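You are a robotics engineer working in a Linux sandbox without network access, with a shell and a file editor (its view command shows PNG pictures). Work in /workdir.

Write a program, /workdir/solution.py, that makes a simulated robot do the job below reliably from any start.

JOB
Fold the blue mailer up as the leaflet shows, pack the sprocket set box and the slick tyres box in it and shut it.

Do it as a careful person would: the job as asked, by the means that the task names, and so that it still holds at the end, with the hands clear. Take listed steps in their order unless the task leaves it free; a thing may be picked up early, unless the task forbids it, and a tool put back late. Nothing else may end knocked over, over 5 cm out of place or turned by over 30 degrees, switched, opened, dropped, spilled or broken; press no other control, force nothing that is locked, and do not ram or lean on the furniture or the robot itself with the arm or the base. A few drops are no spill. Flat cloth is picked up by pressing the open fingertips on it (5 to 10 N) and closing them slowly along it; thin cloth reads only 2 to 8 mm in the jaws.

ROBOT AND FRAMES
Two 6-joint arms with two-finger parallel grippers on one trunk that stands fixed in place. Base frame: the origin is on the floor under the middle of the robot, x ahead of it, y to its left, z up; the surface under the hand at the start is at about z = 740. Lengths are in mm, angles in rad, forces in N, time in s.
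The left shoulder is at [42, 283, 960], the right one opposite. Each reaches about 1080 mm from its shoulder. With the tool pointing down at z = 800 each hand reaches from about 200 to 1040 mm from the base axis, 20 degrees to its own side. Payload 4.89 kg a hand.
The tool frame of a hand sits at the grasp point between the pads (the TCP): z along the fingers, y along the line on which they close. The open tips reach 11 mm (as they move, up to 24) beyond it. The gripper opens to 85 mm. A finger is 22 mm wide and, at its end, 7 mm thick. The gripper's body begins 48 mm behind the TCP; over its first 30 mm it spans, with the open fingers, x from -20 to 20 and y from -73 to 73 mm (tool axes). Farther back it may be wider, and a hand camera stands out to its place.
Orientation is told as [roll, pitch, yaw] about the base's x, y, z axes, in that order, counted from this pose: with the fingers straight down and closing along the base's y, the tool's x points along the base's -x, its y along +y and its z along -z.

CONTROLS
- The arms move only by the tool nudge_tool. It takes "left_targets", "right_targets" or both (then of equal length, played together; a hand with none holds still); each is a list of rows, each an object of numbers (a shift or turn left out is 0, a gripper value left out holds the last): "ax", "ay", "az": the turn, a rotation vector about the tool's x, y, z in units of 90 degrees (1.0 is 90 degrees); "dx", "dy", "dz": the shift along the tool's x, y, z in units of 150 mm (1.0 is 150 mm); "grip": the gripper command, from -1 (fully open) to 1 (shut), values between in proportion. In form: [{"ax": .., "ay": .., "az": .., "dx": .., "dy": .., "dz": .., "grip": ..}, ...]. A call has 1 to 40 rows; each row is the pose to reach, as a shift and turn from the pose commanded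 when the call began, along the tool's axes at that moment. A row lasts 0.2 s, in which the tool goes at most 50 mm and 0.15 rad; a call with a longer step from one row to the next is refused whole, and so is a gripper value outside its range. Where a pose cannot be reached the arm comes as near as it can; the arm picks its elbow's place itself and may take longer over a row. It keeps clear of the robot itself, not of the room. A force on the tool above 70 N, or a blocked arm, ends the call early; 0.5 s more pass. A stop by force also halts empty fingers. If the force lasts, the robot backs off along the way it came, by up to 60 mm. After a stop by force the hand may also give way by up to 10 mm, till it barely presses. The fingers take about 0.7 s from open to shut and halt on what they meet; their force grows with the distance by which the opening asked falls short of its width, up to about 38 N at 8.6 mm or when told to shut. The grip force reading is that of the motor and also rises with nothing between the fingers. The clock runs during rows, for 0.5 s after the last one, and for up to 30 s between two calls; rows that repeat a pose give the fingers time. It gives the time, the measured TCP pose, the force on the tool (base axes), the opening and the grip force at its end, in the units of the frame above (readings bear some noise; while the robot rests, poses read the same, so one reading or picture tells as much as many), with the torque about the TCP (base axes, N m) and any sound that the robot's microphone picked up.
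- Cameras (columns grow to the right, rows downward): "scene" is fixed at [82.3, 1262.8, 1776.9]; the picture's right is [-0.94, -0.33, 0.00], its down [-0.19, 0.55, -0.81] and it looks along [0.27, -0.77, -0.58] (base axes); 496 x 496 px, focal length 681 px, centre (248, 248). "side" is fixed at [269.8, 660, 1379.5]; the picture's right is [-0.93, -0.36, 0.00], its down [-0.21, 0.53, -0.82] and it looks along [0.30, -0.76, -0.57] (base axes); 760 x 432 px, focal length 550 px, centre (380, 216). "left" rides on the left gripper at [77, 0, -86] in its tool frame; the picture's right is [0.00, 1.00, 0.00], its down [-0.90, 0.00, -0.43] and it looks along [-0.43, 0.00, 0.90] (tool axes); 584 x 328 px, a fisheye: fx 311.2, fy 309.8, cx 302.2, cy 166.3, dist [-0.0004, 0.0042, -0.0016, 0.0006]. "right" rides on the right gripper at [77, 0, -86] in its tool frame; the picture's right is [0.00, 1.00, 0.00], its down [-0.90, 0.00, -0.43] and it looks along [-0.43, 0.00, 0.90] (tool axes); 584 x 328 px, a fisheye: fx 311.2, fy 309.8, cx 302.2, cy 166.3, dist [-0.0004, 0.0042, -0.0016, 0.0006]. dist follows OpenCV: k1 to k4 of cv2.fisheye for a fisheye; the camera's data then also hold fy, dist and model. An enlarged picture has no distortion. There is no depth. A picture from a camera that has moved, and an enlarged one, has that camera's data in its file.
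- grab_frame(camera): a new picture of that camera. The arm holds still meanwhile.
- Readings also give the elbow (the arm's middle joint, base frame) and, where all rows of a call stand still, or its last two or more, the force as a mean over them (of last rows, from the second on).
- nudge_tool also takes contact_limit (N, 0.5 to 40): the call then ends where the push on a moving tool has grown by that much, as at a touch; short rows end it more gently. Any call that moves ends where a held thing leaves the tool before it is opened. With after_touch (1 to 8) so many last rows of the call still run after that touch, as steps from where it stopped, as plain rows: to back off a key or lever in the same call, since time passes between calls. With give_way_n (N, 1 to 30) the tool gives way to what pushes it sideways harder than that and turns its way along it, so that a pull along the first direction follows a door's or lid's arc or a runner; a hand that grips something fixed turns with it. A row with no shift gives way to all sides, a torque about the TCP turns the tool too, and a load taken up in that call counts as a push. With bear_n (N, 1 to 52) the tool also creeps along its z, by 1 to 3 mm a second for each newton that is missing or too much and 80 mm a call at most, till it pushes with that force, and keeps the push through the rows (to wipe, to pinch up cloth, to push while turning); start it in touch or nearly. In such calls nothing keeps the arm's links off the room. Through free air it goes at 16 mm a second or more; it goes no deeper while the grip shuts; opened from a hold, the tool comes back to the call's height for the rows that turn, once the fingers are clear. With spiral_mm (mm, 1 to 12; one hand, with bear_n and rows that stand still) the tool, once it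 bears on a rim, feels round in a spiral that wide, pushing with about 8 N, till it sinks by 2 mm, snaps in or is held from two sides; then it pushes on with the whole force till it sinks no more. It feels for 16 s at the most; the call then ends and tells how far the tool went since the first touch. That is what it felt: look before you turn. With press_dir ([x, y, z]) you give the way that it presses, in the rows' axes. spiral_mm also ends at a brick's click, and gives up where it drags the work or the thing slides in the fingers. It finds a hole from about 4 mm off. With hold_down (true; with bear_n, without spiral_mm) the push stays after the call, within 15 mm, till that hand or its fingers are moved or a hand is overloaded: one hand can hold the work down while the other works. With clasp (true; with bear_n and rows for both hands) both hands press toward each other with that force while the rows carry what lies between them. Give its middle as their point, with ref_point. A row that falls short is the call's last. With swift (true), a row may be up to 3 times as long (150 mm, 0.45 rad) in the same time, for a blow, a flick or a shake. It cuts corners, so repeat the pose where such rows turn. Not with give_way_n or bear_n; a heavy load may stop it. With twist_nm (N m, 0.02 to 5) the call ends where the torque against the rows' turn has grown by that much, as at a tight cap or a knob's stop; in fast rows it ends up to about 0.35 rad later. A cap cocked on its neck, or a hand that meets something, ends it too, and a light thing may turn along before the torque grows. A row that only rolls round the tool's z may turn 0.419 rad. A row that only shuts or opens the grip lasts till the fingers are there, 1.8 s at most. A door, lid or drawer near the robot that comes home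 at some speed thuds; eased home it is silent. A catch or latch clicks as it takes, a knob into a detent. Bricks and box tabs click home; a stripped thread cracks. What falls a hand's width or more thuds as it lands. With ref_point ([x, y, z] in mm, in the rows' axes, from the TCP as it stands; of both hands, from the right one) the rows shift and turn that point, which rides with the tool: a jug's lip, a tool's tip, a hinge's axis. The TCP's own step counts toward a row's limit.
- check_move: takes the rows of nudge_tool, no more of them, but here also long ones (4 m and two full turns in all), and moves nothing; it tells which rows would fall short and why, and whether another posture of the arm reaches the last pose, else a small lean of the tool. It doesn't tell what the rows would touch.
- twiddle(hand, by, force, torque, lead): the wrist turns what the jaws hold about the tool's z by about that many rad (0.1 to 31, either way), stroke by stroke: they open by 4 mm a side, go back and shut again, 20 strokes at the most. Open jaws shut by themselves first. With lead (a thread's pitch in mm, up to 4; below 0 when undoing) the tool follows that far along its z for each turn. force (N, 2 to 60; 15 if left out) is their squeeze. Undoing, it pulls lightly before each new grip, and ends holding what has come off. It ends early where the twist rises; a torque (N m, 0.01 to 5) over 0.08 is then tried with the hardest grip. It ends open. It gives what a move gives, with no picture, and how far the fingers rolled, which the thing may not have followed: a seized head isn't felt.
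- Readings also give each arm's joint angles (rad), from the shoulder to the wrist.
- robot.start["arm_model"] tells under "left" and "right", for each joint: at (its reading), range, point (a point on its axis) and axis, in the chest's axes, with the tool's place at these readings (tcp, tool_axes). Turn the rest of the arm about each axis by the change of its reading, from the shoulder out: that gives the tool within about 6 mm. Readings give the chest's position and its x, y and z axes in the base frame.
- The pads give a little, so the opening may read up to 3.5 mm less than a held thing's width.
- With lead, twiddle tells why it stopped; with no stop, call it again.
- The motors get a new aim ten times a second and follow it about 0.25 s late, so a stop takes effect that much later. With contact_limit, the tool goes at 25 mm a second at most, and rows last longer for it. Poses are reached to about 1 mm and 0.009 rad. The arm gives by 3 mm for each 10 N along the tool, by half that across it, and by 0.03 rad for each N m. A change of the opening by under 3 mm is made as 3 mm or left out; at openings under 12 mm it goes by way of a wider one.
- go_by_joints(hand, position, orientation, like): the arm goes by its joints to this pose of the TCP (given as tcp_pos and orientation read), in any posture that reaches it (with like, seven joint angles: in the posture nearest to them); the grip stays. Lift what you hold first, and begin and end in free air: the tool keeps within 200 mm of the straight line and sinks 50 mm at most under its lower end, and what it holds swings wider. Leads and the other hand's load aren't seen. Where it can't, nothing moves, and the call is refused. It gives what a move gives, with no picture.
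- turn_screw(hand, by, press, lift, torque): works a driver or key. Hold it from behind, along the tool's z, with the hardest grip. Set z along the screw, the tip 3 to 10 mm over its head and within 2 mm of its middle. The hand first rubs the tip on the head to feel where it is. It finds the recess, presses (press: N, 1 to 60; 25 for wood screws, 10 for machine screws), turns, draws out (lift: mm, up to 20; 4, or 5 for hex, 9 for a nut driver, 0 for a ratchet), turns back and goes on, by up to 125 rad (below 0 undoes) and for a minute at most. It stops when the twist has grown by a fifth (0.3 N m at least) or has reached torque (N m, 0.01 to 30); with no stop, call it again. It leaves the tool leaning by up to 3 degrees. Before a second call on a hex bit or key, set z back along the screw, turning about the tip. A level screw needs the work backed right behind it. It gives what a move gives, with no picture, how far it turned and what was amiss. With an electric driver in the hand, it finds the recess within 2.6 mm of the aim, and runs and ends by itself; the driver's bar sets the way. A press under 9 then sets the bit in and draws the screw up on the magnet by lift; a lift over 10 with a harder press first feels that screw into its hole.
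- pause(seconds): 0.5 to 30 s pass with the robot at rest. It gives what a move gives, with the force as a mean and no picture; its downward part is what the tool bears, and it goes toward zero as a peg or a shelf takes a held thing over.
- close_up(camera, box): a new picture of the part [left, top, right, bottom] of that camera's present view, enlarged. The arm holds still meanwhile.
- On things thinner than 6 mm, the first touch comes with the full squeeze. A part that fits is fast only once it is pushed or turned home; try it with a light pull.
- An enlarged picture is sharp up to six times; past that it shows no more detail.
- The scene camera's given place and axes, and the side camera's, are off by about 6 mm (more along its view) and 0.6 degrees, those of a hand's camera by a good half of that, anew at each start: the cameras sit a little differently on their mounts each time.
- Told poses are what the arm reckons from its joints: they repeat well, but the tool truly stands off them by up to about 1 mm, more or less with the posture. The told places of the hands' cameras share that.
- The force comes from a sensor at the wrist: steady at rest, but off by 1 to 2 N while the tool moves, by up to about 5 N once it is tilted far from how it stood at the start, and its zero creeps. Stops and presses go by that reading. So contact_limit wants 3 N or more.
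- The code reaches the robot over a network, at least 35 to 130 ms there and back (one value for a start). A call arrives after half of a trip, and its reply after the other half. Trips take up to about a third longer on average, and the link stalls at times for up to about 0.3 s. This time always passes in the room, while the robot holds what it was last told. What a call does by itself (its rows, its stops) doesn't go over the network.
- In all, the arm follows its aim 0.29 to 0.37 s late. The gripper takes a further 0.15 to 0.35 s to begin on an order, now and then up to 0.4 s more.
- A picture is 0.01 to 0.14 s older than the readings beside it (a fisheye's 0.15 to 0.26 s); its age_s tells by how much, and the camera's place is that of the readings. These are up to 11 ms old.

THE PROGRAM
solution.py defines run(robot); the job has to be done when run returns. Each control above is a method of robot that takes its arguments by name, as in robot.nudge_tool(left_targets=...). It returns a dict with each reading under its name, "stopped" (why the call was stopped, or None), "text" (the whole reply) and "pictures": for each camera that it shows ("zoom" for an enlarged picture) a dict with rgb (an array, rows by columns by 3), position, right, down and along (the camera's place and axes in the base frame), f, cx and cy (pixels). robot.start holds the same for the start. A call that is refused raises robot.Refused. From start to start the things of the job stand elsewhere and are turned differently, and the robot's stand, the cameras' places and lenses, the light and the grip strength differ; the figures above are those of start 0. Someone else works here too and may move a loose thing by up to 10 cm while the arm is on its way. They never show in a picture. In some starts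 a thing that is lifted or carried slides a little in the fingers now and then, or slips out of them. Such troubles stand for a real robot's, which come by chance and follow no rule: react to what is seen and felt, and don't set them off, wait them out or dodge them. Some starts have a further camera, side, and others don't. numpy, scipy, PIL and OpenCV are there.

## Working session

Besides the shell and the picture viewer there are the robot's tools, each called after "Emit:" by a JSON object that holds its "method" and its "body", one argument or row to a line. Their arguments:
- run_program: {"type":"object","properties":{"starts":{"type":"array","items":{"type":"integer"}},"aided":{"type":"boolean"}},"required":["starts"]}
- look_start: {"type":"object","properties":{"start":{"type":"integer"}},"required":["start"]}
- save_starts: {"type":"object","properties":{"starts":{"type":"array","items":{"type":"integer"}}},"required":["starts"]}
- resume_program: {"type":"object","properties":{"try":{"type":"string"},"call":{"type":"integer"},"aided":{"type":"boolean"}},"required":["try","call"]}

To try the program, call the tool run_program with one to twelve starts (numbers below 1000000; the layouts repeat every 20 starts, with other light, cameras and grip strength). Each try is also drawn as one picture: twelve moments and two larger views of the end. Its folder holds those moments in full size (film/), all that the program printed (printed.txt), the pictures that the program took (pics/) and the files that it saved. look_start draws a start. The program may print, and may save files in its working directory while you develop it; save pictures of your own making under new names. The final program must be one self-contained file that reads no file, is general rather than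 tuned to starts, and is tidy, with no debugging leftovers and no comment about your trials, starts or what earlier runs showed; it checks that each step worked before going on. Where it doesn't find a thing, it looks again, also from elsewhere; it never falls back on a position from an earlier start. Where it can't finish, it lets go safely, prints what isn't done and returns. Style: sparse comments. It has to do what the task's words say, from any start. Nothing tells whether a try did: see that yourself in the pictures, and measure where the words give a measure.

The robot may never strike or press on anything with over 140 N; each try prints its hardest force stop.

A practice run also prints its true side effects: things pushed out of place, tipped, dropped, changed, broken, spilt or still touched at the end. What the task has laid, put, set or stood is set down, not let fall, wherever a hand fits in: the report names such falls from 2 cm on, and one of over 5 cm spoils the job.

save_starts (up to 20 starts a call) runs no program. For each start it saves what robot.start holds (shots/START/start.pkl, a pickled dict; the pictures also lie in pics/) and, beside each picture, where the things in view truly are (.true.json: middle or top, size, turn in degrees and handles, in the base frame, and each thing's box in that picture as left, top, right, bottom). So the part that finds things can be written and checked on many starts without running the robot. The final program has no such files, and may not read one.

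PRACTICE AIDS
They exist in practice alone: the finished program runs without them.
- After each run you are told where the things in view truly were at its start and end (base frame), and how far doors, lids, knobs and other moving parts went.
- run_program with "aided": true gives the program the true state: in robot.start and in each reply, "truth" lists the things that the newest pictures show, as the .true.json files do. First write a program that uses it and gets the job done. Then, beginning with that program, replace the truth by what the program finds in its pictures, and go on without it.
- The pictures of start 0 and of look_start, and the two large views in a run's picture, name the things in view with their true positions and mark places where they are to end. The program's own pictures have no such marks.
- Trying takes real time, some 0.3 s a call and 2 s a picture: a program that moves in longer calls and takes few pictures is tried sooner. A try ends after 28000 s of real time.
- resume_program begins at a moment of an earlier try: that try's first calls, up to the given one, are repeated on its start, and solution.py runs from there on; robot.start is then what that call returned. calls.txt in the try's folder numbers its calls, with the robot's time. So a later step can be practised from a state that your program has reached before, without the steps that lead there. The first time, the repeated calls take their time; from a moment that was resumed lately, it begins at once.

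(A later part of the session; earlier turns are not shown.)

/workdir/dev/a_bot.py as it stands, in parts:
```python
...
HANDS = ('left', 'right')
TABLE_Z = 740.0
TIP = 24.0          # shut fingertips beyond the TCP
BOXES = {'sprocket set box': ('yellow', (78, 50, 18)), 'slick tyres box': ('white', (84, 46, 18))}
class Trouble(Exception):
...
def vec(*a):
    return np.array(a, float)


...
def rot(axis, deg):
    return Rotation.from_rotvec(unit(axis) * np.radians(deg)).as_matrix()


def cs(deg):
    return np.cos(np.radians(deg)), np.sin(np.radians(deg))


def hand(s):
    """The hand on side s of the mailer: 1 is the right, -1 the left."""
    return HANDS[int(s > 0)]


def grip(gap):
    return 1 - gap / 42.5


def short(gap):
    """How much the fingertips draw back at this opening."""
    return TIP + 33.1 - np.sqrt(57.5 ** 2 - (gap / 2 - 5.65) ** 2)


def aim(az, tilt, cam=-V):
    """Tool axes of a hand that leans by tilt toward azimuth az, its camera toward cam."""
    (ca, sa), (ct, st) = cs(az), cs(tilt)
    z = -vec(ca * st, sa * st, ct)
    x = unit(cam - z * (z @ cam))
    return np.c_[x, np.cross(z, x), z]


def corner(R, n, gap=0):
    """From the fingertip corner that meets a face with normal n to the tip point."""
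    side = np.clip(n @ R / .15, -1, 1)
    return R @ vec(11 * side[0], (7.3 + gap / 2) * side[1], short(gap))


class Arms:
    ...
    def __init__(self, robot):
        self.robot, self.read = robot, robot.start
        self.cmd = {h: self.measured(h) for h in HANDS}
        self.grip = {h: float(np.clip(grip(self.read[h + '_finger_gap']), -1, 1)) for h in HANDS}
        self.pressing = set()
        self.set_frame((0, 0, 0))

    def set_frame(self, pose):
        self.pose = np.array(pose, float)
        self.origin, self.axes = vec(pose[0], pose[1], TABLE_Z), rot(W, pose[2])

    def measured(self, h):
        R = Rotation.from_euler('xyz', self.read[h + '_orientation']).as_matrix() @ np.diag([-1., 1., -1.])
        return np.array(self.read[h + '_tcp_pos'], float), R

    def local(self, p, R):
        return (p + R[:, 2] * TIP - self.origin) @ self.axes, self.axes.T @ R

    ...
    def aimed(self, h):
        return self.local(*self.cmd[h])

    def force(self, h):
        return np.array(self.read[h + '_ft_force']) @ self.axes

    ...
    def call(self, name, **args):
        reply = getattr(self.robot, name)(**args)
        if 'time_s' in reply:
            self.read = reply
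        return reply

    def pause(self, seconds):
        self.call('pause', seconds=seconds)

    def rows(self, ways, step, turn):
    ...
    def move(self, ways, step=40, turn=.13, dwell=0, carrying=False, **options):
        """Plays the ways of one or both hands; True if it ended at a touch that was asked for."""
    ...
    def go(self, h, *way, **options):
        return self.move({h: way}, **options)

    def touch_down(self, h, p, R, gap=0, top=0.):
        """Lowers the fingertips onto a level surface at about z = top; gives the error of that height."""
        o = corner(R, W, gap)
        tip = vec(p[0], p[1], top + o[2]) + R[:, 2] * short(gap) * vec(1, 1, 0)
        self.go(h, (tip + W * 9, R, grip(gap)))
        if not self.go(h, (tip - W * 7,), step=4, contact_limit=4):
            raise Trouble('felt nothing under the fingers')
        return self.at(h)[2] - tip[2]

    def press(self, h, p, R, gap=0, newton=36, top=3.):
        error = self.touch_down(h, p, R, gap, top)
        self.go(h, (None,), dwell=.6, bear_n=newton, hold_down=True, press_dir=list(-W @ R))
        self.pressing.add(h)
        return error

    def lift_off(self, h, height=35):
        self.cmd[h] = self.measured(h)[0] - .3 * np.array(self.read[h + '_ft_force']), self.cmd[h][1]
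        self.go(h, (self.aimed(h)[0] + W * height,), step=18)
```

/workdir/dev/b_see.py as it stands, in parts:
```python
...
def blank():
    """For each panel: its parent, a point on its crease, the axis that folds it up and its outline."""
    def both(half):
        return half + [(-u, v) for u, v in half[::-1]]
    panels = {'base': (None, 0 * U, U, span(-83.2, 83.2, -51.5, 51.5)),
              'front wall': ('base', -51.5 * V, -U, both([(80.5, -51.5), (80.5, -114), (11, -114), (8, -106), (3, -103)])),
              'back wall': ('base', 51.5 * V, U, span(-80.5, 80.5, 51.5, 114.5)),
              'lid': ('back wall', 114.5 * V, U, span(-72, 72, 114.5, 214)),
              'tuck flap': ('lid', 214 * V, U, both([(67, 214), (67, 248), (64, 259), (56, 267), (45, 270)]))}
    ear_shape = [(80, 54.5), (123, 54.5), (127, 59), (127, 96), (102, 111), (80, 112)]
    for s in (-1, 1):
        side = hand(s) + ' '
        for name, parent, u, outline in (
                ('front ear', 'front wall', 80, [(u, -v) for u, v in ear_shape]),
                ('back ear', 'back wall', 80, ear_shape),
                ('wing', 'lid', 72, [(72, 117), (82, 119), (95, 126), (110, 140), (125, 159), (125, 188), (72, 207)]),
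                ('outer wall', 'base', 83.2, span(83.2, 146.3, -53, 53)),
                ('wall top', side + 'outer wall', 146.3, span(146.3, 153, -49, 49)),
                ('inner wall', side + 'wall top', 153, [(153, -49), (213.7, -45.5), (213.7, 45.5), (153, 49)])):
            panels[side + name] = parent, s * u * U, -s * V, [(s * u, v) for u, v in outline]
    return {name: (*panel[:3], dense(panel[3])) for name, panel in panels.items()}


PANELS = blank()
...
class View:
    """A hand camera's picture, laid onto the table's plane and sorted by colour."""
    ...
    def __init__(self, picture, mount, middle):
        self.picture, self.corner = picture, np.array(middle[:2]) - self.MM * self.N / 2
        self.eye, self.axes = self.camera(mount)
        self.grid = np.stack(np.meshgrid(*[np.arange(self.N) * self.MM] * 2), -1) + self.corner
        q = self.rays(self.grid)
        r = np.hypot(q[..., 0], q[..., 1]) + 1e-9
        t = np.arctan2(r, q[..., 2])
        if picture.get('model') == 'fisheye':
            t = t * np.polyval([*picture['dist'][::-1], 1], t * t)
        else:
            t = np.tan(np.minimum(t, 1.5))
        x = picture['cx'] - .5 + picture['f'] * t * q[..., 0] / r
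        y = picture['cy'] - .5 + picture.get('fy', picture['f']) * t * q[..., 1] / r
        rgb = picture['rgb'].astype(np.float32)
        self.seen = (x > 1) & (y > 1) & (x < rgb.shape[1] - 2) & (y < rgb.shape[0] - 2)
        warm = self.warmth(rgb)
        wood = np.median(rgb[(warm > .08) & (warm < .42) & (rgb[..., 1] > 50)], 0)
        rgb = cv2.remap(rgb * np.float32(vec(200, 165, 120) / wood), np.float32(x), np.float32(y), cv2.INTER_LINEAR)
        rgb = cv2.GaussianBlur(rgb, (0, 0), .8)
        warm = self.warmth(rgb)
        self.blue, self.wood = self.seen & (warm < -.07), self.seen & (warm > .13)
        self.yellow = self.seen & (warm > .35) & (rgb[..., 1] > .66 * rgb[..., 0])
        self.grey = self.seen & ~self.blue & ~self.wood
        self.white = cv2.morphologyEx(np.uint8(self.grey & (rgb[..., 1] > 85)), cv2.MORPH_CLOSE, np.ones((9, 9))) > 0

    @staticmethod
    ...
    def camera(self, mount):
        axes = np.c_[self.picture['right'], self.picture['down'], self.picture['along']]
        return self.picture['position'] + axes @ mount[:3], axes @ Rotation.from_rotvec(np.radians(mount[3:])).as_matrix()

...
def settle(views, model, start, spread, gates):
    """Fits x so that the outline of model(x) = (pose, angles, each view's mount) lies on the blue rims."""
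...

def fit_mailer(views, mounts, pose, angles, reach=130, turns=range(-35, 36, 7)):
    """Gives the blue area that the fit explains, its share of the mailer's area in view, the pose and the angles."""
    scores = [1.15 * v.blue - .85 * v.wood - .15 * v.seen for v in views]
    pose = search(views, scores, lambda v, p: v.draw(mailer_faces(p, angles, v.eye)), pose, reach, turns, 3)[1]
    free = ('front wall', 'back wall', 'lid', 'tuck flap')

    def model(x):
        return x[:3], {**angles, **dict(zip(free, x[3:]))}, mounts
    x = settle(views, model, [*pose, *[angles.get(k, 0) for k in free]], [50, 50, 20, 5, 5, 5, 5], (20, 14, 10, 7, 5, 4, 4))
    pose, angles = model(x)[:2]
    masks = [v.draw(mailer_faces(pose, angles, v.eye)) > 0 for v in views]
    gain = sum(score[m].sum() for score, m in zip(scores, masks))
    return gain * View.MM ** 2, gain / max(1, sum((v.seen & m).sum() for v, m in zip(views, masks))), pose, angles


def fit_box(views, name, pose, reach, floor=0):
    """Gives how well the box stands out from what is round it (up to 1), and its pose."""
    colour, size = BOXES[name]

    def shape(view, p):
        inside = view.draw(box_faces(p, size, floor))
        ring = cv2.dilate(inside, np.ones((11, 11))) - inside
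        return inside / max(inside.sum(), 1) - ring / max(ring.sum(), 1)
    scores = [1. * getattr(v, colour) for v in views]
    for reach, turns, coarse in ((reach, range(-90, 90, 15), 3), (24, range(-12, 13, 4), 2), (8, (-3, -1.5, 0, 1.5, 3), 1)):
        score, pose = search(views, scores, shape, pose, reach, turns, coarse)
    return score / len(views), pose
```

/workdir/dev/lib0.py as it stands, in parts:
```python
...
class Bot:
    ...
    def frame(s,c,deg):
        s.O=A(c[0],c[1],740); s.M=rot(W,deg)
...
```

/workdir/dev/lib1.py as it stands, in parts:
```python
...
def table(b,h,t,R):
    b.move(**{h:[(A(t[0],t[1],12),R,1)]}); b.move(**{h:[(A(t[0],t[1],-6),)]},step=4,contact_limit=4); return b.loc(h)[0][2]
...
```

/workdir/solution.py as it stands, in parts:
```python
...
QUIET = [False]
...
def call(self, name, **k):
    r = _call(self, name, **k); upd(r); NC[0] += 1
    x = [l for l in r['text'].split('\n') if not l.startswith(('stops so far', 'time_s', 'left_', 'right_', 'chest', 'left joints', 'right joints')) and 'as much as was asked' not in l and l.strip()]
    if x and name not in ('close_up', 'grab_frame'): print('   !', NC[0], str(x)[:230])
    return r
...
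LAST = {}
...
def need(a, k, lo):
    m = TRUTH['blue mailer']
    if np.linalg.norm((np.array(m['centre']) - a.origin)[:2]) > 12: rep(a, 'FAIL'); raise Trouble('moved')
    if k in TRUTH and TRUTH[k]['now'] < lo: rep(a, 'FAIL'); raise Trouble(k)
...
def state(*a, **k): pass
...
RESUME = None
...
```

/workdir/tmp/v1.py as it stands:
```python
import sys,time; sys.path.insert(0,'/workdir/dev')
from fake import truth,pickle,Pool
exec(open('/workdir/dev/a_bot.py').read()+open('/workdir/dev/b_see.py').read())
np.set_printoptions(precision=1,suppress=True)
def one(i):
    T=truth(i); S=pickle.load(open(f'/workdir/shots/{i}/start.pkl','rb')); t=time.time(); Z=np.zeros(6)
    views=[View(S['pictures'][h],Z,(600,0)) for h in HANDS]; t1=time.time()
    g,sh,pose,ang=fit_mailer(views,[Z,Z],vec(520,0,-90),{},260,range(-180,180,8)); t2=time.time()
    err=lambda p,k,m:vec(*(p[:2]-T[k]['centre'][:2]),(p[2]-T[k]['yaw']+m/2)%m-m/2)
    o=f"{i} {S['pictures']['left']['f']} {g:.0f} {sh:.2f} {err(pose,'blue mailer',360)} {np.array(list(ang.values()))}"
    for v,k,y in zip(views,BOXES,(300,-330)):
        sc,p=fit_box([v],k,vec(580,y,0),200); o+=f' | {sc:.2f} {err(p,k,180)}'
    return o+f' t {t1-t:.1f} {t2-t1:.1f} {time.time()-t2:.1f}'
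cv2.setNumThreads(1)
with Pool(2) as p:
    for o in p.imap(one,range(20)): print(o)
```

```bash
cd /workdir
python3 - <<'EOF'
s=open('/workdir/dev/b_see.py').read()
s=s.replace("""        self.blue, self.wood = self.seen & (warm < -.07), self.seen & (warm > .13)
        self.yellow = self.seen & (warm > .35) & (rgb[..., 1] > .66 * rgb[..., 0])
        self.grey = self.seen & ~self.blue & ~self.wood
        self.white = cv2.morphologyEx(np.uint8(self.grey & (rgb[..., 1] > 85)), cv2.MORPH_CLOSE, np.ones((9, 9))) > 0
""","""        self.blue = self.seen & (warm < -.07)
        self.yellow = self.seen & (warm > .35) & (rgb[..., 1] > .66 * rgb[..., 0])
        self.wood = self.seen & (warm > .13) & ~self.yellow
        self.white = self.seen & (abs(warm - .03) < .1) & (rgb[..., 1] > 85)
""")
s=s.replace("""    scores = [1. * getattr(v, colour) for v in views]
""","""    scores = [np.maximum(cv2.morphologyEx(np.uint8(getattr(v, colour)), cv2.MORPH_CLOSE, np.ones((9, 9))),
                         .5 * ~(v.wood | v.blue)) for v in views]
""")
s=s.replace("panels = {'base': (None, 0 * U, U,","panels = {'base': (None, 51.5 * V, -U,")
s=s.replace("""        self.picture, self.corner = picture, np""","""        self.picture, self.mount, self.corner = picture, mount, np""")
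s=s.replace("def fit_mailer(views, mounts, pose,","def fit_mailer(views, pose,").replace("**dict(zip(free, x[3:]))}, mounts","**dict(zip(free, x[3:]))}, [v.mount for v in views]")
open('/workdir/dev/b_see.py','w').write(s)

s=open('/workdir/dev/a_bot.py').read()
s=s.replace("""        self.pressing = set()
""","""        self.pressing, self.clicks = set(), 0
""")
s=s.replace("""        reply = getattr(self.robot, name)(**args)
        if 'time_s' in reply:
            self.read = reply
""","""        try:
            reply = getattr(self.robot, name)(**args)
        except self.robot.Refused as refusal:
            raise Trouble(str(refusal))
        if 'left_tcp_pos' in reply:
            self.read = reply
        self.clicks += 'click' in reply['text']
""")
s=s.replace("""    def touch_down(self, h, p, R, gap=0, top=0.):""","""    def touch_down(self, h, p, R, gap=0, top=0., above=9):""").replace("self.go(h, (tip + W * 9, R, grip(gap)))","self.go(h, (tip + W * above, R, grip(gap)))")
s=s.replace("""    def press(self, h, p, R, gap=0, newton=36, top=3.):
        error = self.touch_down(h, p, R, gap, top)
""","""    def press(self, h, p, R, gap=0, newton=36, top=3., above=9):
        self.touch_down(h, p, R, gap, top, above)
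""").replace("""        self.pressing.add(h)
        return error
""","""        self.pressing.add(h)
""")
s=s.replace("""        return self.at(h)[2] - tip[2]
""","""        rep(self, f'touch{self.at(h)[2] - tip[2]:.1f}')
        return self.at(h)[2] - tip[2]
""")
s+='''
    def let_go(self):
        """Opens both hands a little and draws them back and up."""
        for h in sorted(HANDS, key=lambda h: h in self.pressing):
            try:
                tip, R = self.local(*self.measured(h))
                if tip[2] < 240:
                    self.go(h, (tip - R[:, 2] * 2, R), (None, None, grip(min(85, self.gap(h) + 18))), step=10, dwell=.6)
                    back = tip - R[:, 2] * 85
                    self.go(h, (back,), (vec(back[0], back[1], max(back[2], 240)),), step=20)
            except Trouble as trouble:
                print(f'The {h} hand could not draw back: {trouble}')
'''
open('/workdir/dev/a_bot.py','w').write(s)
EOF
cat > dev/c_fold.py <<'EOF'


def lean(s, tilt):
    return aim(90 - 90 * s, tilt)


def astride(s, tilt):
    """Leaning to side s with the jaws closing along v and the camera above."""
    return aim(90 - 90 * s, tilt, -s * U)


def on_panel(hinge, out, angle, radius, R, clear=0):
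    """Way point with the shut fingertips on the outer face of a panel that is raised by angle."""
    c, s = cs(angle)
    n = out * s - W * c
    return hinge + (out * c + W * s) * radius + n * (1.5 + clear) + corner(R, n), R, 1


def holding_side(a):
    """The side to which a hand leans most easily, as the blank lies."""
    turned = a.pose[2] + 90
    if abs(turned) > 75:
        return -int(np.sign(turned))
    return min((-1, 1), key=lambda s: abs(np.linalg.norm((a.origin + a.axes[:, 0] * 255 * s)[:2] - (60, -420 * s)) - 500))


def front_wall(a):
    """One hand holds the base down; the other lifts the wall by friction on its edge and folds it far over."""
    s, raised = holding_side(a), a.angles['front wall']
    hold, h, R = hand(s), hand(-s), lean(s, 0)
    leaning = aim(90 - 90 * s, 48, V if abs(a.pose[2] + 90) > 90 else -V)

    def at(angle, radius, u=52, sink=0):
        c, t = cs(angle)
        return vec(s * u, -62.5 - radius * c - 1.5 * t, floor + 1.5 + radius * t - 1.5 * c - sink), R
    a.go(h, (vec(-s * 60, -150, 260), R, 1))
    a.move({hold: [(vec(s * 70, 28, 130), leaning, 1), (vec(s * 62, 28, 40),)], h: [(vec(0, -150, 140),), (vec(s * 52, -135, 40),)]})
    a.confirm(*HANDS)
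    a.press(hold, (s * 62, 28), leaning)
    floor = a.touch_down(h, (s * 52, -133), R) + .3
    if raised < 12:
        a.go(h, at(0, 67), at(0, 67), step=6)
        a.go(h, (None,), dwell=1.6, bear_n=13, press_dir=list(V @ R)); rep(a, 'bear', h, hold)
        radius = -62.5 - a.aimed(h)[0][1]
        if abs(radius - 58) > 7:
            raise Trouble("the front wall's edge is not where it was seen")
        a.go(h, *[at(d, radius - d * .02) for d in (1, 3, 6, 12, 24, 36, 48)], step=4, dwell=3); rep(a, 'a48', h)
        a.go(h, at(48, 74), at(26, 76, 45), step=15)
    a.go(h, at(24, 74, 40, 12), at(27, 62.5, 40, 12), at(45, 62.5, 35, 13), at(65, 62.5, 28, 14), at(90, 62.5, 15, 14),
         at(115, 52, -5), at(140, 53, -20), step=11)
    a.go(h, at(152, 53, -20, 4.5), step=4, dwell=5.4); rep(a, 'over', h, hold)
    a.go(h, at(140, 53, -20), at(115, 52, -20), at(90, 50, -20), at(65, 57, -20), (vec(-s * 20, -110, 110),), step=30)
    a.lift_off(hold, 110)
    a.go(h, (vec(-s * 130, -110, 170),))


def pinch_front(a, s, u, R):
    """The hand on side s pinches the front wall at u, with one fingertip on the base."""
    h = hand(s)
    a.go(h, (vec(u + s * 40, -58, 150), R, grip(34)), (vec(u + s * u / 2.5 * s, -58, 85),))
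    a.confirm(hand(-s))
    a.go(h, (vec(u, -56, 40),), step=15)
    a.touch_down(h, (u, -52), R, 24, 3)
    a.go(h, (a.aimed(h)[0] + vec(0, .5, .5), None, 1), dwell=1); rep(a, 'pinch', h)
    a.expect_gap(h, 3, 'front wall')


def bear_down(a, h):
    a.go(h, (a.aimed(h)[0] - W * 2.5,))


def leave_front(a, s):
    h = hand(s)
    tip = a.aimed(h)[0]
    a.go(h, (tip + W * 3.5,), (None, None, grip(28)), dwell=.6)
    a.go(h, (tip + vec(0, -4, 10),), (tip + vec(0, -4, 95),), (vec(s * 190, -60, 120), lean(s, 20)))


def square_up(a, s, goal):
    """The hand on side -s carries the blank to the goal by its front wall."""
    h, start = hand(-s), a.pose
    lift = 40 if abs(goal[2] - start[2]) < 45 else 110
    pinch_front(a, -s, 0, astride(-s, 0))
    tip, R = a.aimed(h)

    def at(tilt, height, share):
        foot, tip_up, turn = -51.5 * V, rot(U, tilt), rot(W, (goal[2] - start[2]) * share)
        shift = (goal - start) * vec(1, 1, 0) @ a.axes * share
        return turn @ (tip_up @ (tip - foot) + foot) + shift + W * height, turn @ tip_up @ R
    way = [at(min(26, lift / 3), lift, share) for share in (0, .25, .5, .75, 1)]
    a.go(h, at(8, 15, 0), *way, at(8, 15, 1), at(0, 0, 1), step=22, turn=.1, carrying=True)
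    a.set_frame(goal); rep(a, 'down', h)
    leave_front(a, -s)


def crease_back(a, s):
    """Tips the base up while the back wall is held flat, so that the lid stands off the table."""
    h, hold, hinge = hand(-s), hand(s), vec(0, 51.5, 1.5)
    pinch_front(a, -s, 0, astride(-s, 0))
    tip, R = a.aimed(h)
    foot = vec(0, tip[1], 1.5)

    def at(angle):
        turn = rot(U, -angle * .42)
        return hinge + rot(U, -angle) @ (foot - hinge) + turn @ (tip - foot), turn @ R
    leaning = aim(90 - s * 80, 42, -s * U)
    a.go(hold, (vec(s * 150, 95, 120), leaning, 1), (vec(s * 62, 90, 40),))
    a.press(hold, (s * 58, 89), leaning, newton=32)
    a.go(h, *map(at, range(8, 65, 8)), step=15, dwell=4.6, carrying=True); rep(a, 'tipped', *HANDS)
    a.go(h, *map(at, (56, 48, 40, 34)), step=20, carrying=True)
    a.lift_off(hold, 40)
    a.go(hold, (vec(s * 170, 110, 110),), (vec(s * 220, 200, 80), aim(90 - s * 82, 50)))
    a.go(h, *map(at, (24, 16, 8, 0)), step=20, carrying=True); rep(a, 'flat', h)


def back_wall(a, s):
    """The hand on side s gets under the lid and folds the back wall far over; the other holds a side wall down."""
    h, hold, R = hand(s), hand(-s), astride(-s, 45)

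    def at(angle, radius, u, az, tilt, clear=0):
        return on_panel(vec(s * u, 51.5, 1.5), V, angle, radius, aim(90 - s * (90 - az), tilt), clear)

    def go_under():
        a.go(h, (vec(s * 220, 200, 80), aim(90 - s * 82, 50), 1), (vec(s * 110, 226, 15),), (vec(s * 56, 226, 15),),
             at(31, 178, 53, 6, 57, 7), step=25); rep(a, 'under', h)

    def hold_down(above):
        a.go(hold, (vec(-s * 155, 0, 41 + above), R, grip(76)))
        a.press(hold, (-s * 148, 0), R, 76, above=above); rep(a, 'held', hold)
    if a.angles['back wall'] < 14:
        crease_back(a, s)
        go_under()
        leave_front(a, -s)
        hold_down(9)
    else:
        hold_down(60)
        go_under()
    a.go(h, at(40, 175, 55, 10, 62, 6), at(52, 165, 60, 22, 68, 2), step=22); rep(a, 'a52', h)
    a.go(h, at(57, 130, 66, 25, 68), at(64, 100, 66, 28, 66), step=18); rep(a, 'a64', h)
    a.go(h, at(76, 85, 64, 30, 60), step=18); rep(a, 'a76', h)
    a.go(h, at(90, 76, 62, 28, 54), step=18); rep(a, 'a90', *HANDS)
    a.go(h, at(108, 66, 58, 20, 46), at(125, 58, 55, 8, 40), at(153, 54, 52, 0, 36), step=10)
    a.pause(5); rep(a, 'over', *HANDS)
    a.go(h, at(125, 58, 55, 8, 40), at(105, 66, 58, 20, 46), at(86, 76, 64, 28, 54), at(68, 80, 70, 30, 62),
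         (vec(s * 150, 105, 90), aim(90 - s * 75, 55)), (vec(s * 210, 60, 110), lean(s, 45)), step=25)
    a.lift_off(hold, 90)


def ear(a, s, k, wall):
    """Folds in the ear on side s of the front (k = -1) or back (k = 1) wall."""
    h = hand(s)
    R, z = (lean(s, 53), 21) if k > 0 else (lean(s, 20), 33)
    cw, sw = cs(wall)
    inward = vec(0, -k * sw, cw)

    def at(angle):
        c, t = cs(angle)
        n = s * U * t - inward * c
        p = vec(s * 80, k * (51.5 + z * cw), 0) + (s * U * c + inward * t) * 34 + n * 1.5 + corner(R, n)
        return (vec(p[0], p[1], z),)
    v = at(-50)[0][1]
    a.go(h, (vec(s * 165, v, 70), R, 1), (vec(s * 140, v, z + 4),), at(-50), step=35)
    a.go(h, *map(at, (-25, 0, 25, 50, 75, 100, 125, 145, 160)), step=12, dwell=4.4); rep(a, 'ear', *HANDS)
    a.go(h, at(130), at(100), at(75), (vec(s * 112, k * 12, z + 2),), (vec(s * 165, k * 12, 50),), step=25)


def ears(a, s):
    pinch_front(a, -s, -s * 20, aim(90 + 90 * s, 20, -s * U))
    bear_down(a, hand(-s))
    if a.angles[hand(s) + ' front ear'] < 80:
        ear(a, s, -1, 90)
    if a.angles[hand(s) + ' back ear'] < 80:
        ear(a, s, 1, a.angles['back wall'])
    a.go(hand(s), (vec(s * 220, 0, 110),))
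    leave_front(a, -s)


def lid_hold(s, wall, lid=0):
    """Pose of the hand that pinches the lid from side s."""
    crease = vec(0, 51.5, 1.5) + rot(U, wall) @ V * 63
    turn = rot(U, wall + lid - 90)
    return crease + turn @ vec(s * 54, 0, 57.5), turn @ astride(s, 50)


def take_lid(a, s, wall):
    h = hand(s)
    tip, R = lid_hold(s, wall)
    off = V * np.clip(lid_hold(s, a.angles['back wall'], a.angles['lid'])[0][1] - tip[1], -10, 36)
    a.go(h, (tip + off + vec(s * 95, 0, 65), R, -1))
    a.confirm(hand(-s))
    a.go(h, (tip + off,), step=25); rep(a, 'astride', h)
    a.go(h, (tip + off * .3, None, grip(16)), step=6, dwell=.6)
    a.go(h, (tip, None, 1), step=4, dwell=1); rep(a, 'lid', h)
    a.expect_gap(h, 3, 'lid')
    bear_down(a, h)


def leave_lid(a, s):
    h = hand(s)
    tip = a.aimed(h)[0]
    a.go(h, (tip + W * 2.5,), (tip + vec(0, 6, 2.5), None, grip(70)), dwell=.6)
    a.go(h, (tip + vec(s * 100, 6, 70),))


def outer_wall(a, s):
    """The hand that holds the lid tips the blank, so that the hand on side s gets under the side wall."""
    h, hold, out = hand(s), hand(-s), s * U
    rest = a.aimed(hold)
    pivot, tip_up = -out * 213, rot(V, -s * 8)

    def at(angle, tilt, spin):
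        c, t = cs(spin)
        return on_panel(vec(s * 83.2, 0, 1.5), out, angle, 108, aim(90 - s * 85, tilt, -V * t - out * c))
    R = at(0, 55, 0)[1]
    a.move({hold: [(tip_up @ (rest[0] - pivot) + pivot + W * 3, tip_up @ rest[1])], h: [(vec(s * 250, 0, 70), R, 1)]},
           step=25, carrying=True); rep(a, 'tip', hold)
    a.go(h, (vec(s * 240, 0, 14),), (vec(s * 196, 0, 14),), step=20)
    tip, upright = lid_hold(-s, 88.5, -5)
    a.go(hold, rest, (tip - W * 2.5, upright), step=8, turn=.05, carrying=True); rep(a, 'down', *HANDS)
    a.go(h, at(18, 55, 0), at(32, 55, 0), at(45, 48, 0), at(60, 36, 25), at(75, 22, 60), at(92, 8, 90), step=16); rep(a, 'a92', *HANDS)


def roll(a, s):
    """One finger rolls the inner wall over the ears, the jaws squeeze it home, and a push from above locks its tab."""
    h = hand(s)

    def over(inner, outer, z):
        gap = outer - inner
        return vec(s * (inner + outer) / 2, 0, z - short(gap)), lean(s, 0), grip(gap)
    a.go(h, over(94, 94, 112), over(90, 150, 112), step=8)
    a.go(h, over(70, 130, 112), over(52, 112, 98), step=10, dwell=1); rep(a, 'r45', h)
    a.go(h, over(41, 101, 84), over(36, 96, 66), step=8, dwell=1); rep(a, 'r90', h)
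    a.go(h, over(35, 94, 56), over(37, 86.5, 46), over(40, 86, 30), step=7, dwell=2); rep(a, 'down', h)
    a.go(h, over(48, 86, 22), over(57, 86, 18), over(66, 86, 16), over(71, 85.5, 16), step=3); rep(a, 'g14', h)
    p = over(75, 85, 16)[0]
    a.go(h, (p, None, 1), dwell=.6); rep(a, 'shut', h)
    a.expect_gap(h, 9.5, 'side wall')
    a.go(h, (p, None, grip(26)), dwell=.6); rep(a, 'open', h)
    a.go(h, (p + W * 65,), (vec(s * 78, 0, 80), None, 1), step=25)
    a.touch_down(h, (s * 78, 0), lean(s, 0), top=66)
    a.go(h, (None,), dwell=2, bear_n=22); rep(a, 'seat', h)
    a.go(h, (a.at(h) + W * 30,), (vec(s * 200, -20, 150), lean(s, 15)))


def side_wall(a, s):
    take_lid(a, -s, 87)
    outer_wall(a, s)
    roll(a, s)
    leave_lid(a, -s)
EOF
sed -i 's/(vec(u + s \* u \/ 2.5 \* s, -58, 85),)/(vec(u * 1.8, -58, 85),)/' dev/c_fold.py
cat > dev/d_finish.py <<'EOF'


def fold_wing(a, s):
    """One finger takes the wing round while the other comes to lie behind the lid."""
    h, R = hand(s), astride(s, 56)

    def at(angle, gap=48):
        c, t = cs(angle)
        v = 54.5 - 36 * t + 1.5 * c + 7.3 * np.clip((95 - angle) / 20, 0, 1)
        return vec(s * (78 + 36 * c + 1.5 * t), v + gap / 2, 97) + R[:, 2] * short(gap), R, grip(gap)
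    start = at(-20)
    a.go(h, (start[0] + vec(s * 70, 0, 45), R, start[2]), start)
    a.go(h, *map(at, (0, 25, 50, 75, 95, 120)), step=12)
    a.go(h, at(140, 30), at(152, 21), at(162, 14), step=5, dwell=4.4); rep(a, 'wing', *HANDS)
    a.go(h, at(140, 48), dwell=.4, step=8)
    a.go(h, at(115), at(90), at(65), (at(65)[0] + vec(s * 60, 0, 45),), step=20)


def bend_flap(a, s):
    h, R = hand(s), astride(s, 50)

    def at(angle):
        return on_panel(vec(s * 18, 55, 164), V, 90 + angle, 43, R)
    a.go(h, (vec(s * 150, 100, 200), R, 1), at(-35))
    a.go(h, *map(at, (-10, 15, 40, 65, 90, 110)), step=12, dwell=3.6); rep(a, 'flap', *HANDS)
    a.go(h, *map(at, (90, 65, 40)), (vec(s * 130, 20, 220),), step=25)


def wing_and_flap(a, s):
    take_lid(a, -s, 88.8)
    if a.angles[hand(s) + ' wing'] < 80:
        fold_wing(a, s)
    if a.angles['tuck flap'] < 45:
        bend_flap(a, s)
    leave_lid(a, -s)


def hold_side(a, s):
    h, R = hand(s), astride(s, 28)
    a.go(h, (vec(s * 105, -5, 100), R, grip(44)))
    a.confirm(hand(-s))
    a.press(h, (s * 89.5, -5), R, 44, 22, 61); rep(a, 'side', h)


def last_wing(a, s):
    hold_side(a, -s)
    fold_wing(a, s)
    a.lift_off(hand(-s), 40)


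def shut(a, s):
    """The jaws stand astride lid and flap, and hold the flap in till it is behind the front wall."""
    h, R, hinge, now = hand(s), astride(s, 30), vec(s * 12, 52, 64), a.angles['lid']

    def jaws(front, gap):
        return front + vec(0, gap / 2, 2.5) + R[:, 2] * short(gap), R, grip(gap)

    def on(angle, radius):
        return rot(U, angle) @ vec(0, 1.5, radius)

    def wedge(lid, flap, radius, least=0):
        lid = max(lid, min(now - 6, 46))
        front = hinge + rot(U, lid) @ W * 99.5 + on(lid + flap, radius)
        c, t = cs(lid)
        return jaws(front, max(least, hinge[1] - ((front - hinge)[2] * t - 1.5) / c - front[1]))

    def behind(lid):
        return jaws(hinge + on(lid, 48) - V * 72, 72)
    hold_side(a, -s)
    start = wedge(0, 40, 30, 44) if now < 65 else behind(55)
    a.go(h, (start[0] + vec(s * 100, 0, 30), R, start[2]), start)
    if now < 65:
        a.go(h, wedge(0, 70, 30, 44), wedge(2, 90, 30, 44), wedge(6, 108, 30, 40), wedge(15, 112, 30), wedge(28, 116, 30),
             wedge(40, 121, 30), wedge(50, 122, 29), step=8); rep(a, 'l50', *HANDS)
        a.go(h, wedge(58, 116, 26), wedge(67, 108, 22), step=4); rep(a, 'l66', h)
    a.go(h, behind(68), dwell=.4, step=6)
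    a.go(h, behind(78), behind(91), step=3, dwell=3); rep(a, 'l90', *HANDS)
    a.lift_off(h, 60)
    a.lift_off(hand(-s), 40)


def pick(a, name, floor):
    """Grips a box across its width, after a look from close by; gives the side of the hand."""
    width = BOXES[name][1][1]
    s = 1 if a.beside(a.boxes[name])[0][0] > 0 else -1
    h = hand(s)
    for _ in range(4):
        known = a.boxes[name]
        centre, along = a.beside(known)
        R = aim(np.degrees(np.arctan2(-along[1], -along[0])), 5, -along)
        tip = centre - along * 11 + W * (floor + 4.5 - short(width))
        hover = tip + W * (95 if floor else 55)
        if a.aimed(h)[0][2] > 200:
            a.go(h, (hover + W * 80, R, grip(width + 26)))
        a.go(h, (hover, R, grip(width + 26)), dwell=.4)
        score, a.boxes[name] = fit_box(a.views(a.pictures(h), known), name, known, 120, floor); rep(a, f'box{score:.2f}', h); boxerr(a, name)
        if score < .55:
            a.boxes[name] = known
            raise Trouble(f'the {name} is not where it was seen')
        if np.abs(a.boxes[name] - known).max() < 8:
            break
    centre, along = a.beside(a.boxes[name])
    R = aim(np.degrees(np.arctan2(-along[1], -along[0])), 5, -along)
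    tip = centre - along * 11 + W * tip[2]
    a.go(h, (tip + W * (70 if floor else 24), R, grip(width + (12 if floor else 26))), step=20)
    if a.go(h, (tip,), step=5, contact_limit=8):
        raise Trouble(f'the fingers met something beside the {name}')
    a.go(h, (None, None, grip(width - 9)), dwell=1); rep(a, 'grip', h)
    a.expect_gap(h, width, name)
    return s


def set_down(a, h, tip, width):
    """Lowers the held box till it touches, and lets it go there; False, still holding it, if it touches too soon."""
    a.go(h, (tip - W * 5,), step=5, contact_limit=4, carrying=True); rep(a, 'set', h)
    if a.at(h)[2] > tip[2] + 16:
        return False
    a.go(h, (None, None, grip(width + 9)), dwell=.6)
    a.go(h, (tip + W * 95,), step=25)
    return True


def move_aside(a, name):
    s = pick(a, name, 0)
    tip = a.aimed(hand(s))[0]
    spot = vec(s * max(330, abs(tip[0])), max(110, tip[1]), tip[2])
    a.go(hand(s), (tip + W * 15,), (spot + W * 15,), step=30, carrying=True)
    set_down(a, hand(s), spot, BOXES[name][1][1])


def pack(a, name, floor):
    """Sets a box in the middle of the mailer, long side along v, on what is this high."""
    width, inside = BOXES[name][1][1], a.holds(a.boxes[name])
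    s = pick(a, name, floor if inside else 0)
    h, R, z = hand(s), aim(270, 5), 4.5 - short(width)
    tip, wait = a.aimed(h)[0], vec(s * 175, -8, z + 15)
    if inside:
        a.go(h, (vec(tip[0], tip[1], z + 78),), step=15, carrying=True)
    else:
        a.go(h, (tip + W * 15,), (wait, R), step=30, carrying=True)
        a.refresh(hand(-s))
        a.go(h, (vec(s * 165, -8, z + 76), R), step=30, carrying=True)
    a.go(h, (vec(0, -8, z + 76), R), step=30, carrying=True); rep(a, 'over', h)
    a.expect_gap(h, width, name)
    if not set_down(a, h, vec(0, -8, z + floor), width):
        a.go(h, (vec(0, -8, z + 90),), (wait + W * 75,), step=30, carrying=True)
        set_down(a, h, wait - W * 15, width)
EOF
cat > dev/f_job.py <<'EOF'


class Unfinished(Exception):
    pass


def watch_pose(s, turned):
    R = aim(90 - 90 * s, 10, s * U) if turned else aim(90 - s * 62, 31)
    return vec(s * 265, 0, 370) + R @ vec(-77, 0, 86 + TIP), R, -1


def room(points):
    """How far these points (u, v) keep off the place that the blank and the hands need."""
    u, v = np.abs(points[:, 0]), points[:, 1]
    return min(np.maximum(u - half, np.abs(v - middle) - deep).min()
               for half, middle, deep in ((290, 0, 22), (226, 25, 95), (216, 100, 170)))


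class Job(Arms):
    """Keeps track of the mailer and the boxes; the work frame is the mailer's: u to its right, v toward its lid."""

    def __init__(self, robot):
        super().__init__(robot)
        self.mounts = {h: np.zeros(6) for h in HANDS}
        self.state, self.angles = dict.fromkeys(PANELS, 0), dict.fromkeys(PANELS, 0)
        self.boxes, self.shots = {}, {}

    def pictures(self, *hands):
        return {h: self.call('grab_frame', camera=h)['pictures'][h] for h in hands}

    def views(self, pictures, middle):
        return [View(picture, self.mounts[h], middle) for h, picture in pictures.items()]

    def watch(self, place, turned=False):
        """Takes both hands up to where their cameras overlook a place, and takes their pictures."""
        pose = self.pose
        self.set_frame((np.clip(place[0], 360, 660), np.clip(place[1], -200, 200), -90))
        try:
            self.move({hand(s): [watch_pose(s, turned)] for s in (-1, 1)}, step=46, turn=.14, dwell=.4)
        finally:
            self.set_frame(pose)
        self.shots = self.pictures(*HANDS)
        return self.shots

    def adopt(self, pose):
        self.set_frame((pose[0], pose[1], (pose[2] + 270) % 360 - 270))

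    def locate(self, states):
        """Finds the mailer and gives the number of the state that it is in; a later one must fit clearly better."""
        for k, shift in enumerate(((0, 0), (0, 0), (120, 0), (-100, 0), (0, 170), (0, -170))):
            place = self.pose + vec(*shift, 0)
            views = self.views(self.watch(place), place)
            scope = (280, range(-180, 180, 8)) if k else ()
            fits = [fit_mailer(views, place, {**self.state, **state}, *scope) for state in states]
            best = int(np.argmax([fit[0] - 250 * (n > 0) for n, fit in enumerate(fits)]))
            area, share, pose, angles = fits[best]; seen(self, fits, best)
            if area > 15000 and share > .55:
                self.adopt(pose)
                self.state.update(states[best])
                self.angles = angles
                if np.linalg.norm((pose - place)[:2]) < 70 or k == 5:
                    return best
                return self.locate(states)
        raise Unfinished('the mailer is not to be seen')

    def glance(self, hands):
        area, share, pose, _ = fit_mailer(self.views(self.pictures(*hands), self.pose), self.pose, self.angles); seen(self, [(area, share, pose, _)], 0)
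        return pose if area > 6000 and share > .5 else self.pose

    def confirm(self, *hands):
        if np.abs(self.glance(hands) - self.pose).max() > 8:
            raise Trouble('the mailer has been moved')

    def refresh(self, h):
        pose = self.glance([h])
        if np.abs(pose - self.pose).max() > 8:
            self.adopt(pose)

    def calibrate(self):
        """Finds the flat blank, and from four views of it how the hand cameras truly sit on their mounts."""
        self.set_frame((520, 0, -90))
        for _ in range(4):
            self.locate([{}])
            pictures = [self.shots, self.watch(self.pose, True)]
            views = [view for shots in pictures for view in self.views(shots, self.pose)]
            fits = [fit_mailer(pair, self.pose, {}) for pair in (views[:2], views[2:])]
            if np.abs(fits[0][2] - fits[1][2]).max() < 14:
                x = settle(views, lambda x: (x[:3], {}, [x[3:9], x[9:]] * 2), [*self.pose, *[0] * 12],
                           [50, 50, 20, *[3.5, 3.5, 3.5, .35, .35, .35] * 2], (14, 10, 7, 5, 4, 3, 3, 3))
                self.adopt(x[:3])
                self.mounts, self.shots = dict(zip(HANDS, (x[3:9], x[9:]))), pictures[0]; seen(self, [(0, 0, x[:3], {})], 0); rep(self, f'mounts{x[3:]}')
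                return
        raise Unfinished('the mailer does not lie still')

    def beside(self, pose):
        """A box's middle and its long direction in the work frame."""
        along = rot(W, pose[2] - self.pose[2]) @ U
        return (vec(pose[0], pose[1], TABLE_Z) - self.origin) @ self.axes, along * (1 if along[1] > 0 else -1)

    def footprint(self, name):
        """Points all over a box, in the base frame."""
        pose, size = self.boxes[name], BOXES[name][1]
        grid = np.mgrid[-.5:.5:7j, -.5:.5:5j].reshape(2, -1).T * size[:2]
        return np.pad(grid, ((0, 0), (0, 1))) @ rot(W, pose[2]).T + vec(pose[0], pose[1], TABLE_Z)

    def holds(self, pose):
        return bool((np.abs(self.beside(pose)[0][:2]) < (70, 48)).all())

    def find_box(self, name, floor=None):
        """Looks for a box in the mailer (on this floor), then on the table, and then again from elsewhere."""
        for shift in (None, (130, 0), (-100, 0), (0, 180), (0, -180), (240, 0)):
            shots = self.watch(self.pose[:2] + shift) if shift else self.shots
            fits = []
            for h, picture in shots.items():
                under = picture['position'] * vec(1, 1, 0) + U * 40
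                fits.append(fit_box(self.views({h: picture}, under), name, under, 330))
            fits = [fit for fit in fits if floor is None or not self.holds(fit[1])]
            if floor is not None:
                fits.append(fit_box(self.views(shots, self.pose), name, self.pose, 50, floor))
            score, pose = max(fits, key=lambda fit: fit[0]); rep(self, f'{name}{[round(f[0], 2) for f in fits]}')
            if score > .6:
                self.boxes[name] = pose; boxerr(self, name)
                if shift:
                    self.watch(self.pose)
                return
        raise Unfinished(f'the {name} is not to be seen')

    def expect_gap(self, h, width, what):
        if not max(1.5, width - 4.5) < self.gap(h) < width + 3.5:
            raise Trouble(f'the {h} hand does not hold the {what} as it should')

    def plan(self):
        """Where the blank is to be folded: square to the robot, in easy reach and clear of the boxes."""
        points = np.vstack([self.footprint(name) for name in BOXES])
        x0 = np.clip(self.pose[0], 420, 650)
        spots = [(x, y) for x in np.arange(max(400, x0 - 70), x0 - 19, 5) for y in range(-130, 131, 5) if abs(y) < 1.3 * (x - 378)]
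        return vec(*max(spots, key=lambda p: min(25, room(np.c_[p[1] - points[:, 1], points[:, 0] - p[0]]))
                        - .03 * abs(p[1]) + .03 * p[0]), -90)

    def step(self, what, work, states=({},), done=None):
        """Does the work till a look shows the mailer in the first of the states, or till done() holds."""
        for _ in range(4):
            rep(self, '== ' + what)
            try:
                work()
            except Trouble as trouble:
                print(f'{what}: {trouble}')
                self.let_go()
            if self.locate(states) == 0 and (done is None or done()):
                return
        raise Unfinished(f'{what} did not work')


def fold_tray(a):
    for name in BOXES:
        a.find_box(name)
    goal, s = a.plan(), -1 if a.pose[2] > -90 else 1; rep(a, f'goal{goal}')
    front = [{'front wall': angle, 'left front ear': ear, 'right front ear': ear} for angle, ear in ((87, -18), (55, 0), (24, 0), (0, 0))]
    a.step('Folding the front wall', lambda: front_wall(a), front, lambda: a.angles['front wall'] > 75)
    a.step('Turning the blank', lambda: square_up(a, s, goal), done=lambda: (np.abs(a.pose - goal) < (20, 20, 7)).all())
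    for name in BOXES:
        def is_clear():
            a.find_box(name)
            return room((a.footprint(name) - a.origin) @ a.axes) > -4
        if not is_clear():
            a.step(f'Moving the {name} aside', lambda: move_aside(a, name), done=is_clear)
    back = [{'back wall': angle, 'base': tipped} for angle, tipped in ((76, 0), (48, 0), (28, 28), (0, 0))]
    a.step('Folding the back wall', lambda: back_wall(a, s), back, lambda: a.angles['back wall'] > 60)
    for k in (s, -s):
        states = [{hand(k) + ' front ear': f, hand(k) + ' back ear': b} for f in (90, -10) for b in (90, 0)]
        a.step(f'Folding the {hand(k)} ears', lambda: ears(a, k), states)
    for k in (-s, s):
        parts = [hand(k) + part for part in (' outer wall', ' wall top', ' inner wall')]
        states = [dict(zip(parts, angles)) for angles in ((90, 92, 88), (52, 45, 50), (45, 0, 0), (0, 0, 0))]
        states[0].update({'front wall': 89, 'back wall': 88})
        a.step(f'Rolling the {hand(k)} side wall', lambda: side_wall(a, k), states)
    return s


def pack_boxes(a):
    floor = 3
    for name, (_, size) in BOXES.items():
        def is_packed():
            a.find_box(name, floor)
            points = (a.footprint(name) - a.origin) @ a.axes
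            return a.holds(a.boxes[name]) and np.abs(points[:, 0]).max() < 60 and points[:, 1].min() > -45
        a.find_box(name, floor)
        a.step(f'Packing the {name}', lambda: pack(a, name, floor), done=is_packed)
        floor += size[2]


def close_lid(a, s):
    states = [{hand(-s) + ' wing': wing, 'tuck flap': flap} for wing in (93, 0) for flap in (61, 0)]
    a.step(f'Folding the {hand(-s)} wing and the tuck flap', lambda: wing_and_flap(a, -s), states)
    a.step(f'Folding the {hand(s)} wing', lambda: last_wing(a, s), [{hand(s) + ' wing': wing} for wing in (92, 0)])
    states = [{'lid': lid, 'tuck flap': flap} for lid, flap in ((91, 88), (72, 100), (50, 62), (20, 62), (0, 62))]
    a.step('Shutting the lid', lambda: shut(a, s), states)


def run(robot):
    a = Job(robot)
    try:
        a.calibrate()
        s = fold_tray(a)
        pack_boxes(a)
        close_lid(a, s)
        print('The mailer is folded, packed and shut.')
    except (Trouble, Unfinished) as reason:
        a.let_go()
        print(f'The job is not done: {reason}.')
EOF
cat > dev/z_dbg.py <<'EOF'


import time, builtins, pickle
np.set_printoptions(precision=1, suppress=True, linewidth=200)
LOG = open('log.txt', 'w'); TRUTH = {}; NC = [0]; QUIET = [False]; LAST = {}; RESUME = None
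def print(*a):
    if QUIET[0]: return
    LOG.write(' '.join(' '.join(str(x) for x in a).replace('[ ', '[').replace('[ ', '[').split()) + '\n'); LOG.flush()
def upd(r):
    for t in r.get('truth', []) or []: TRUTH[t['name'].replace('blue mailer ', '')] = t
ab = lambda k: ''.join(w[0] for w in k.split()).upper()
def ang():
    ks = ['front wall', 'back wall', 'lid', 'tuck flap'] + [a + ' ' + b for a in ('left', 'right') for b in ('front ear', 'back ear', 'outer wall', 'wall top', 'inner wall', 'lid wing')]
    o = []
    for k in ks:
        if k in TRUTH and abs(TRUTH[k]['now'] - LAST.get(k, 0)) > 1.4: o.append(f"{ab(k)}{TRUTH[k]['now']:.0f}"); LAST[k] = TRUTH[k]['now']
    return ' '.join(o)
def rep(a, tag, *hs):
    m = TRUTH.get('blue mailer'); t = f"{tag} #{NC[0]} t{a.read['time_s']:.0f}"
    for h in hs: t += f" {h[0].upper()}{a.at(h)} F{a.force(h).round().astype(int)}" + (f" g{a.gap(h):.1f}" if a.gap(h) > 1 else '')
    if m: t += f" M{((np.array(m['centre']) - a.origin) @ a.axes).round().astype(int)} {(m['yaw'] - a.pose[2] + 180) % 360 - 180:.0f} {m['tilt']} " + ang()
    print(t)
def seen(a, fits, best):
    area, share, pose, angles = fits[best]; m = TRUTH.get('blue mailer')
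    t = f"  see {best} {area:.0f} {share:.2f} {[round(f[0] - area) for f in fits if f is not fits[best]] or ''} {pose}"
    if m: t += f" err{vec(*(pose[:2] - m['centre'][:2]), (pose[2] - m['yaw'] + 180) % 360 - 180)}"
    print(t, *[f"{ab(k)}{angles[k]:.0f}" + (f"/{TRUTH[k]['now']:.0f}" if k in TRUTH else '') for k in ('front wall', 'back wall', 'lid', 'tuck flap') if k in angles])
def boxerr(a, name):
    p, m = a.boxes[name], TRUTH.get(name)
    print('  box', p, f"err{vec(*(p[:2] - m['centre'][:2]), (p[2] - m['yaw'] + 90) % 180 - 90)}" if m else '')
class Proxy:
    def __init__(s, robot):
        s.r, s.old, s.n = robot, [], 0
        if RESUME:
            with open(f'/workdir/runs/{RESUME[0]}/replies.pkl', 'rb') as f: s.old = [pickle.load(f) for _ in range(RESUME[1] + 1)]
        s.start = s.old[0] if s.old else robot.start; s.Refused = robot.Refused
        s.f = open('replies.pkl', 'wb'); pickle.dump(s.start, s.f); upd(s.start)
    def __getattr__(s, name):
        def f(**k):
            s.n += 1; NC[0] = s.n; QUIET[0] = s.n < len(s.old) - 1
            r = s.old[s.n] if s.n < len(s.old) else getattr(s.r, name)(**k)
            pickle.dump(r, s.f); s.f.flush(); upd(r)
            x = [l for l in r['text'].split('\n') if not l.startswith(('stops so far', 'time_s', 'left_', 'right_', 'chest', 'left joints', 'right joints')) and 'as much as was asked' not in l and l.strip()]
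            if x and name not in ('close_up', 'grab_frame'): print('   !', s.n, str(x)[:90])
            return r
        return f
_run = run
def run(robot): _run(Proxy(robot))
EOF
cat > dev/b.sh <<'EOF'
#!/bin/bash
# dev/b.sh [final] : build solution.py with or without the debug hooks
cd /workdir; SRC="dev/a_bot.py dev/b_see.py dev/c_fold.py dev/d_finish.py dev/f_job.py"
if [ "$1" = final ]; then cat $SRC | sed -E '/^\s*(rep|seen|boxerr)\(/d; s/; (rep|seen|boxerr)\(.*$//' > solution.py
else cat $SRC dev/z_dbg.py "$@" > solution.py; fi
python3 -m py_compile solution.py && echo built; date
EOF
chmod +x dev/b.sh; dev/b.sh final; grep -n "rep(\|seen(\|boxerr" solution.py; wc -l solution.py; dev/b.sh
```

```text
built
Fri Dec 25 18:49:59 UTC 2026
1002 solution.py
built
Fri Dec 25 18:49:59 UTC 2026
```

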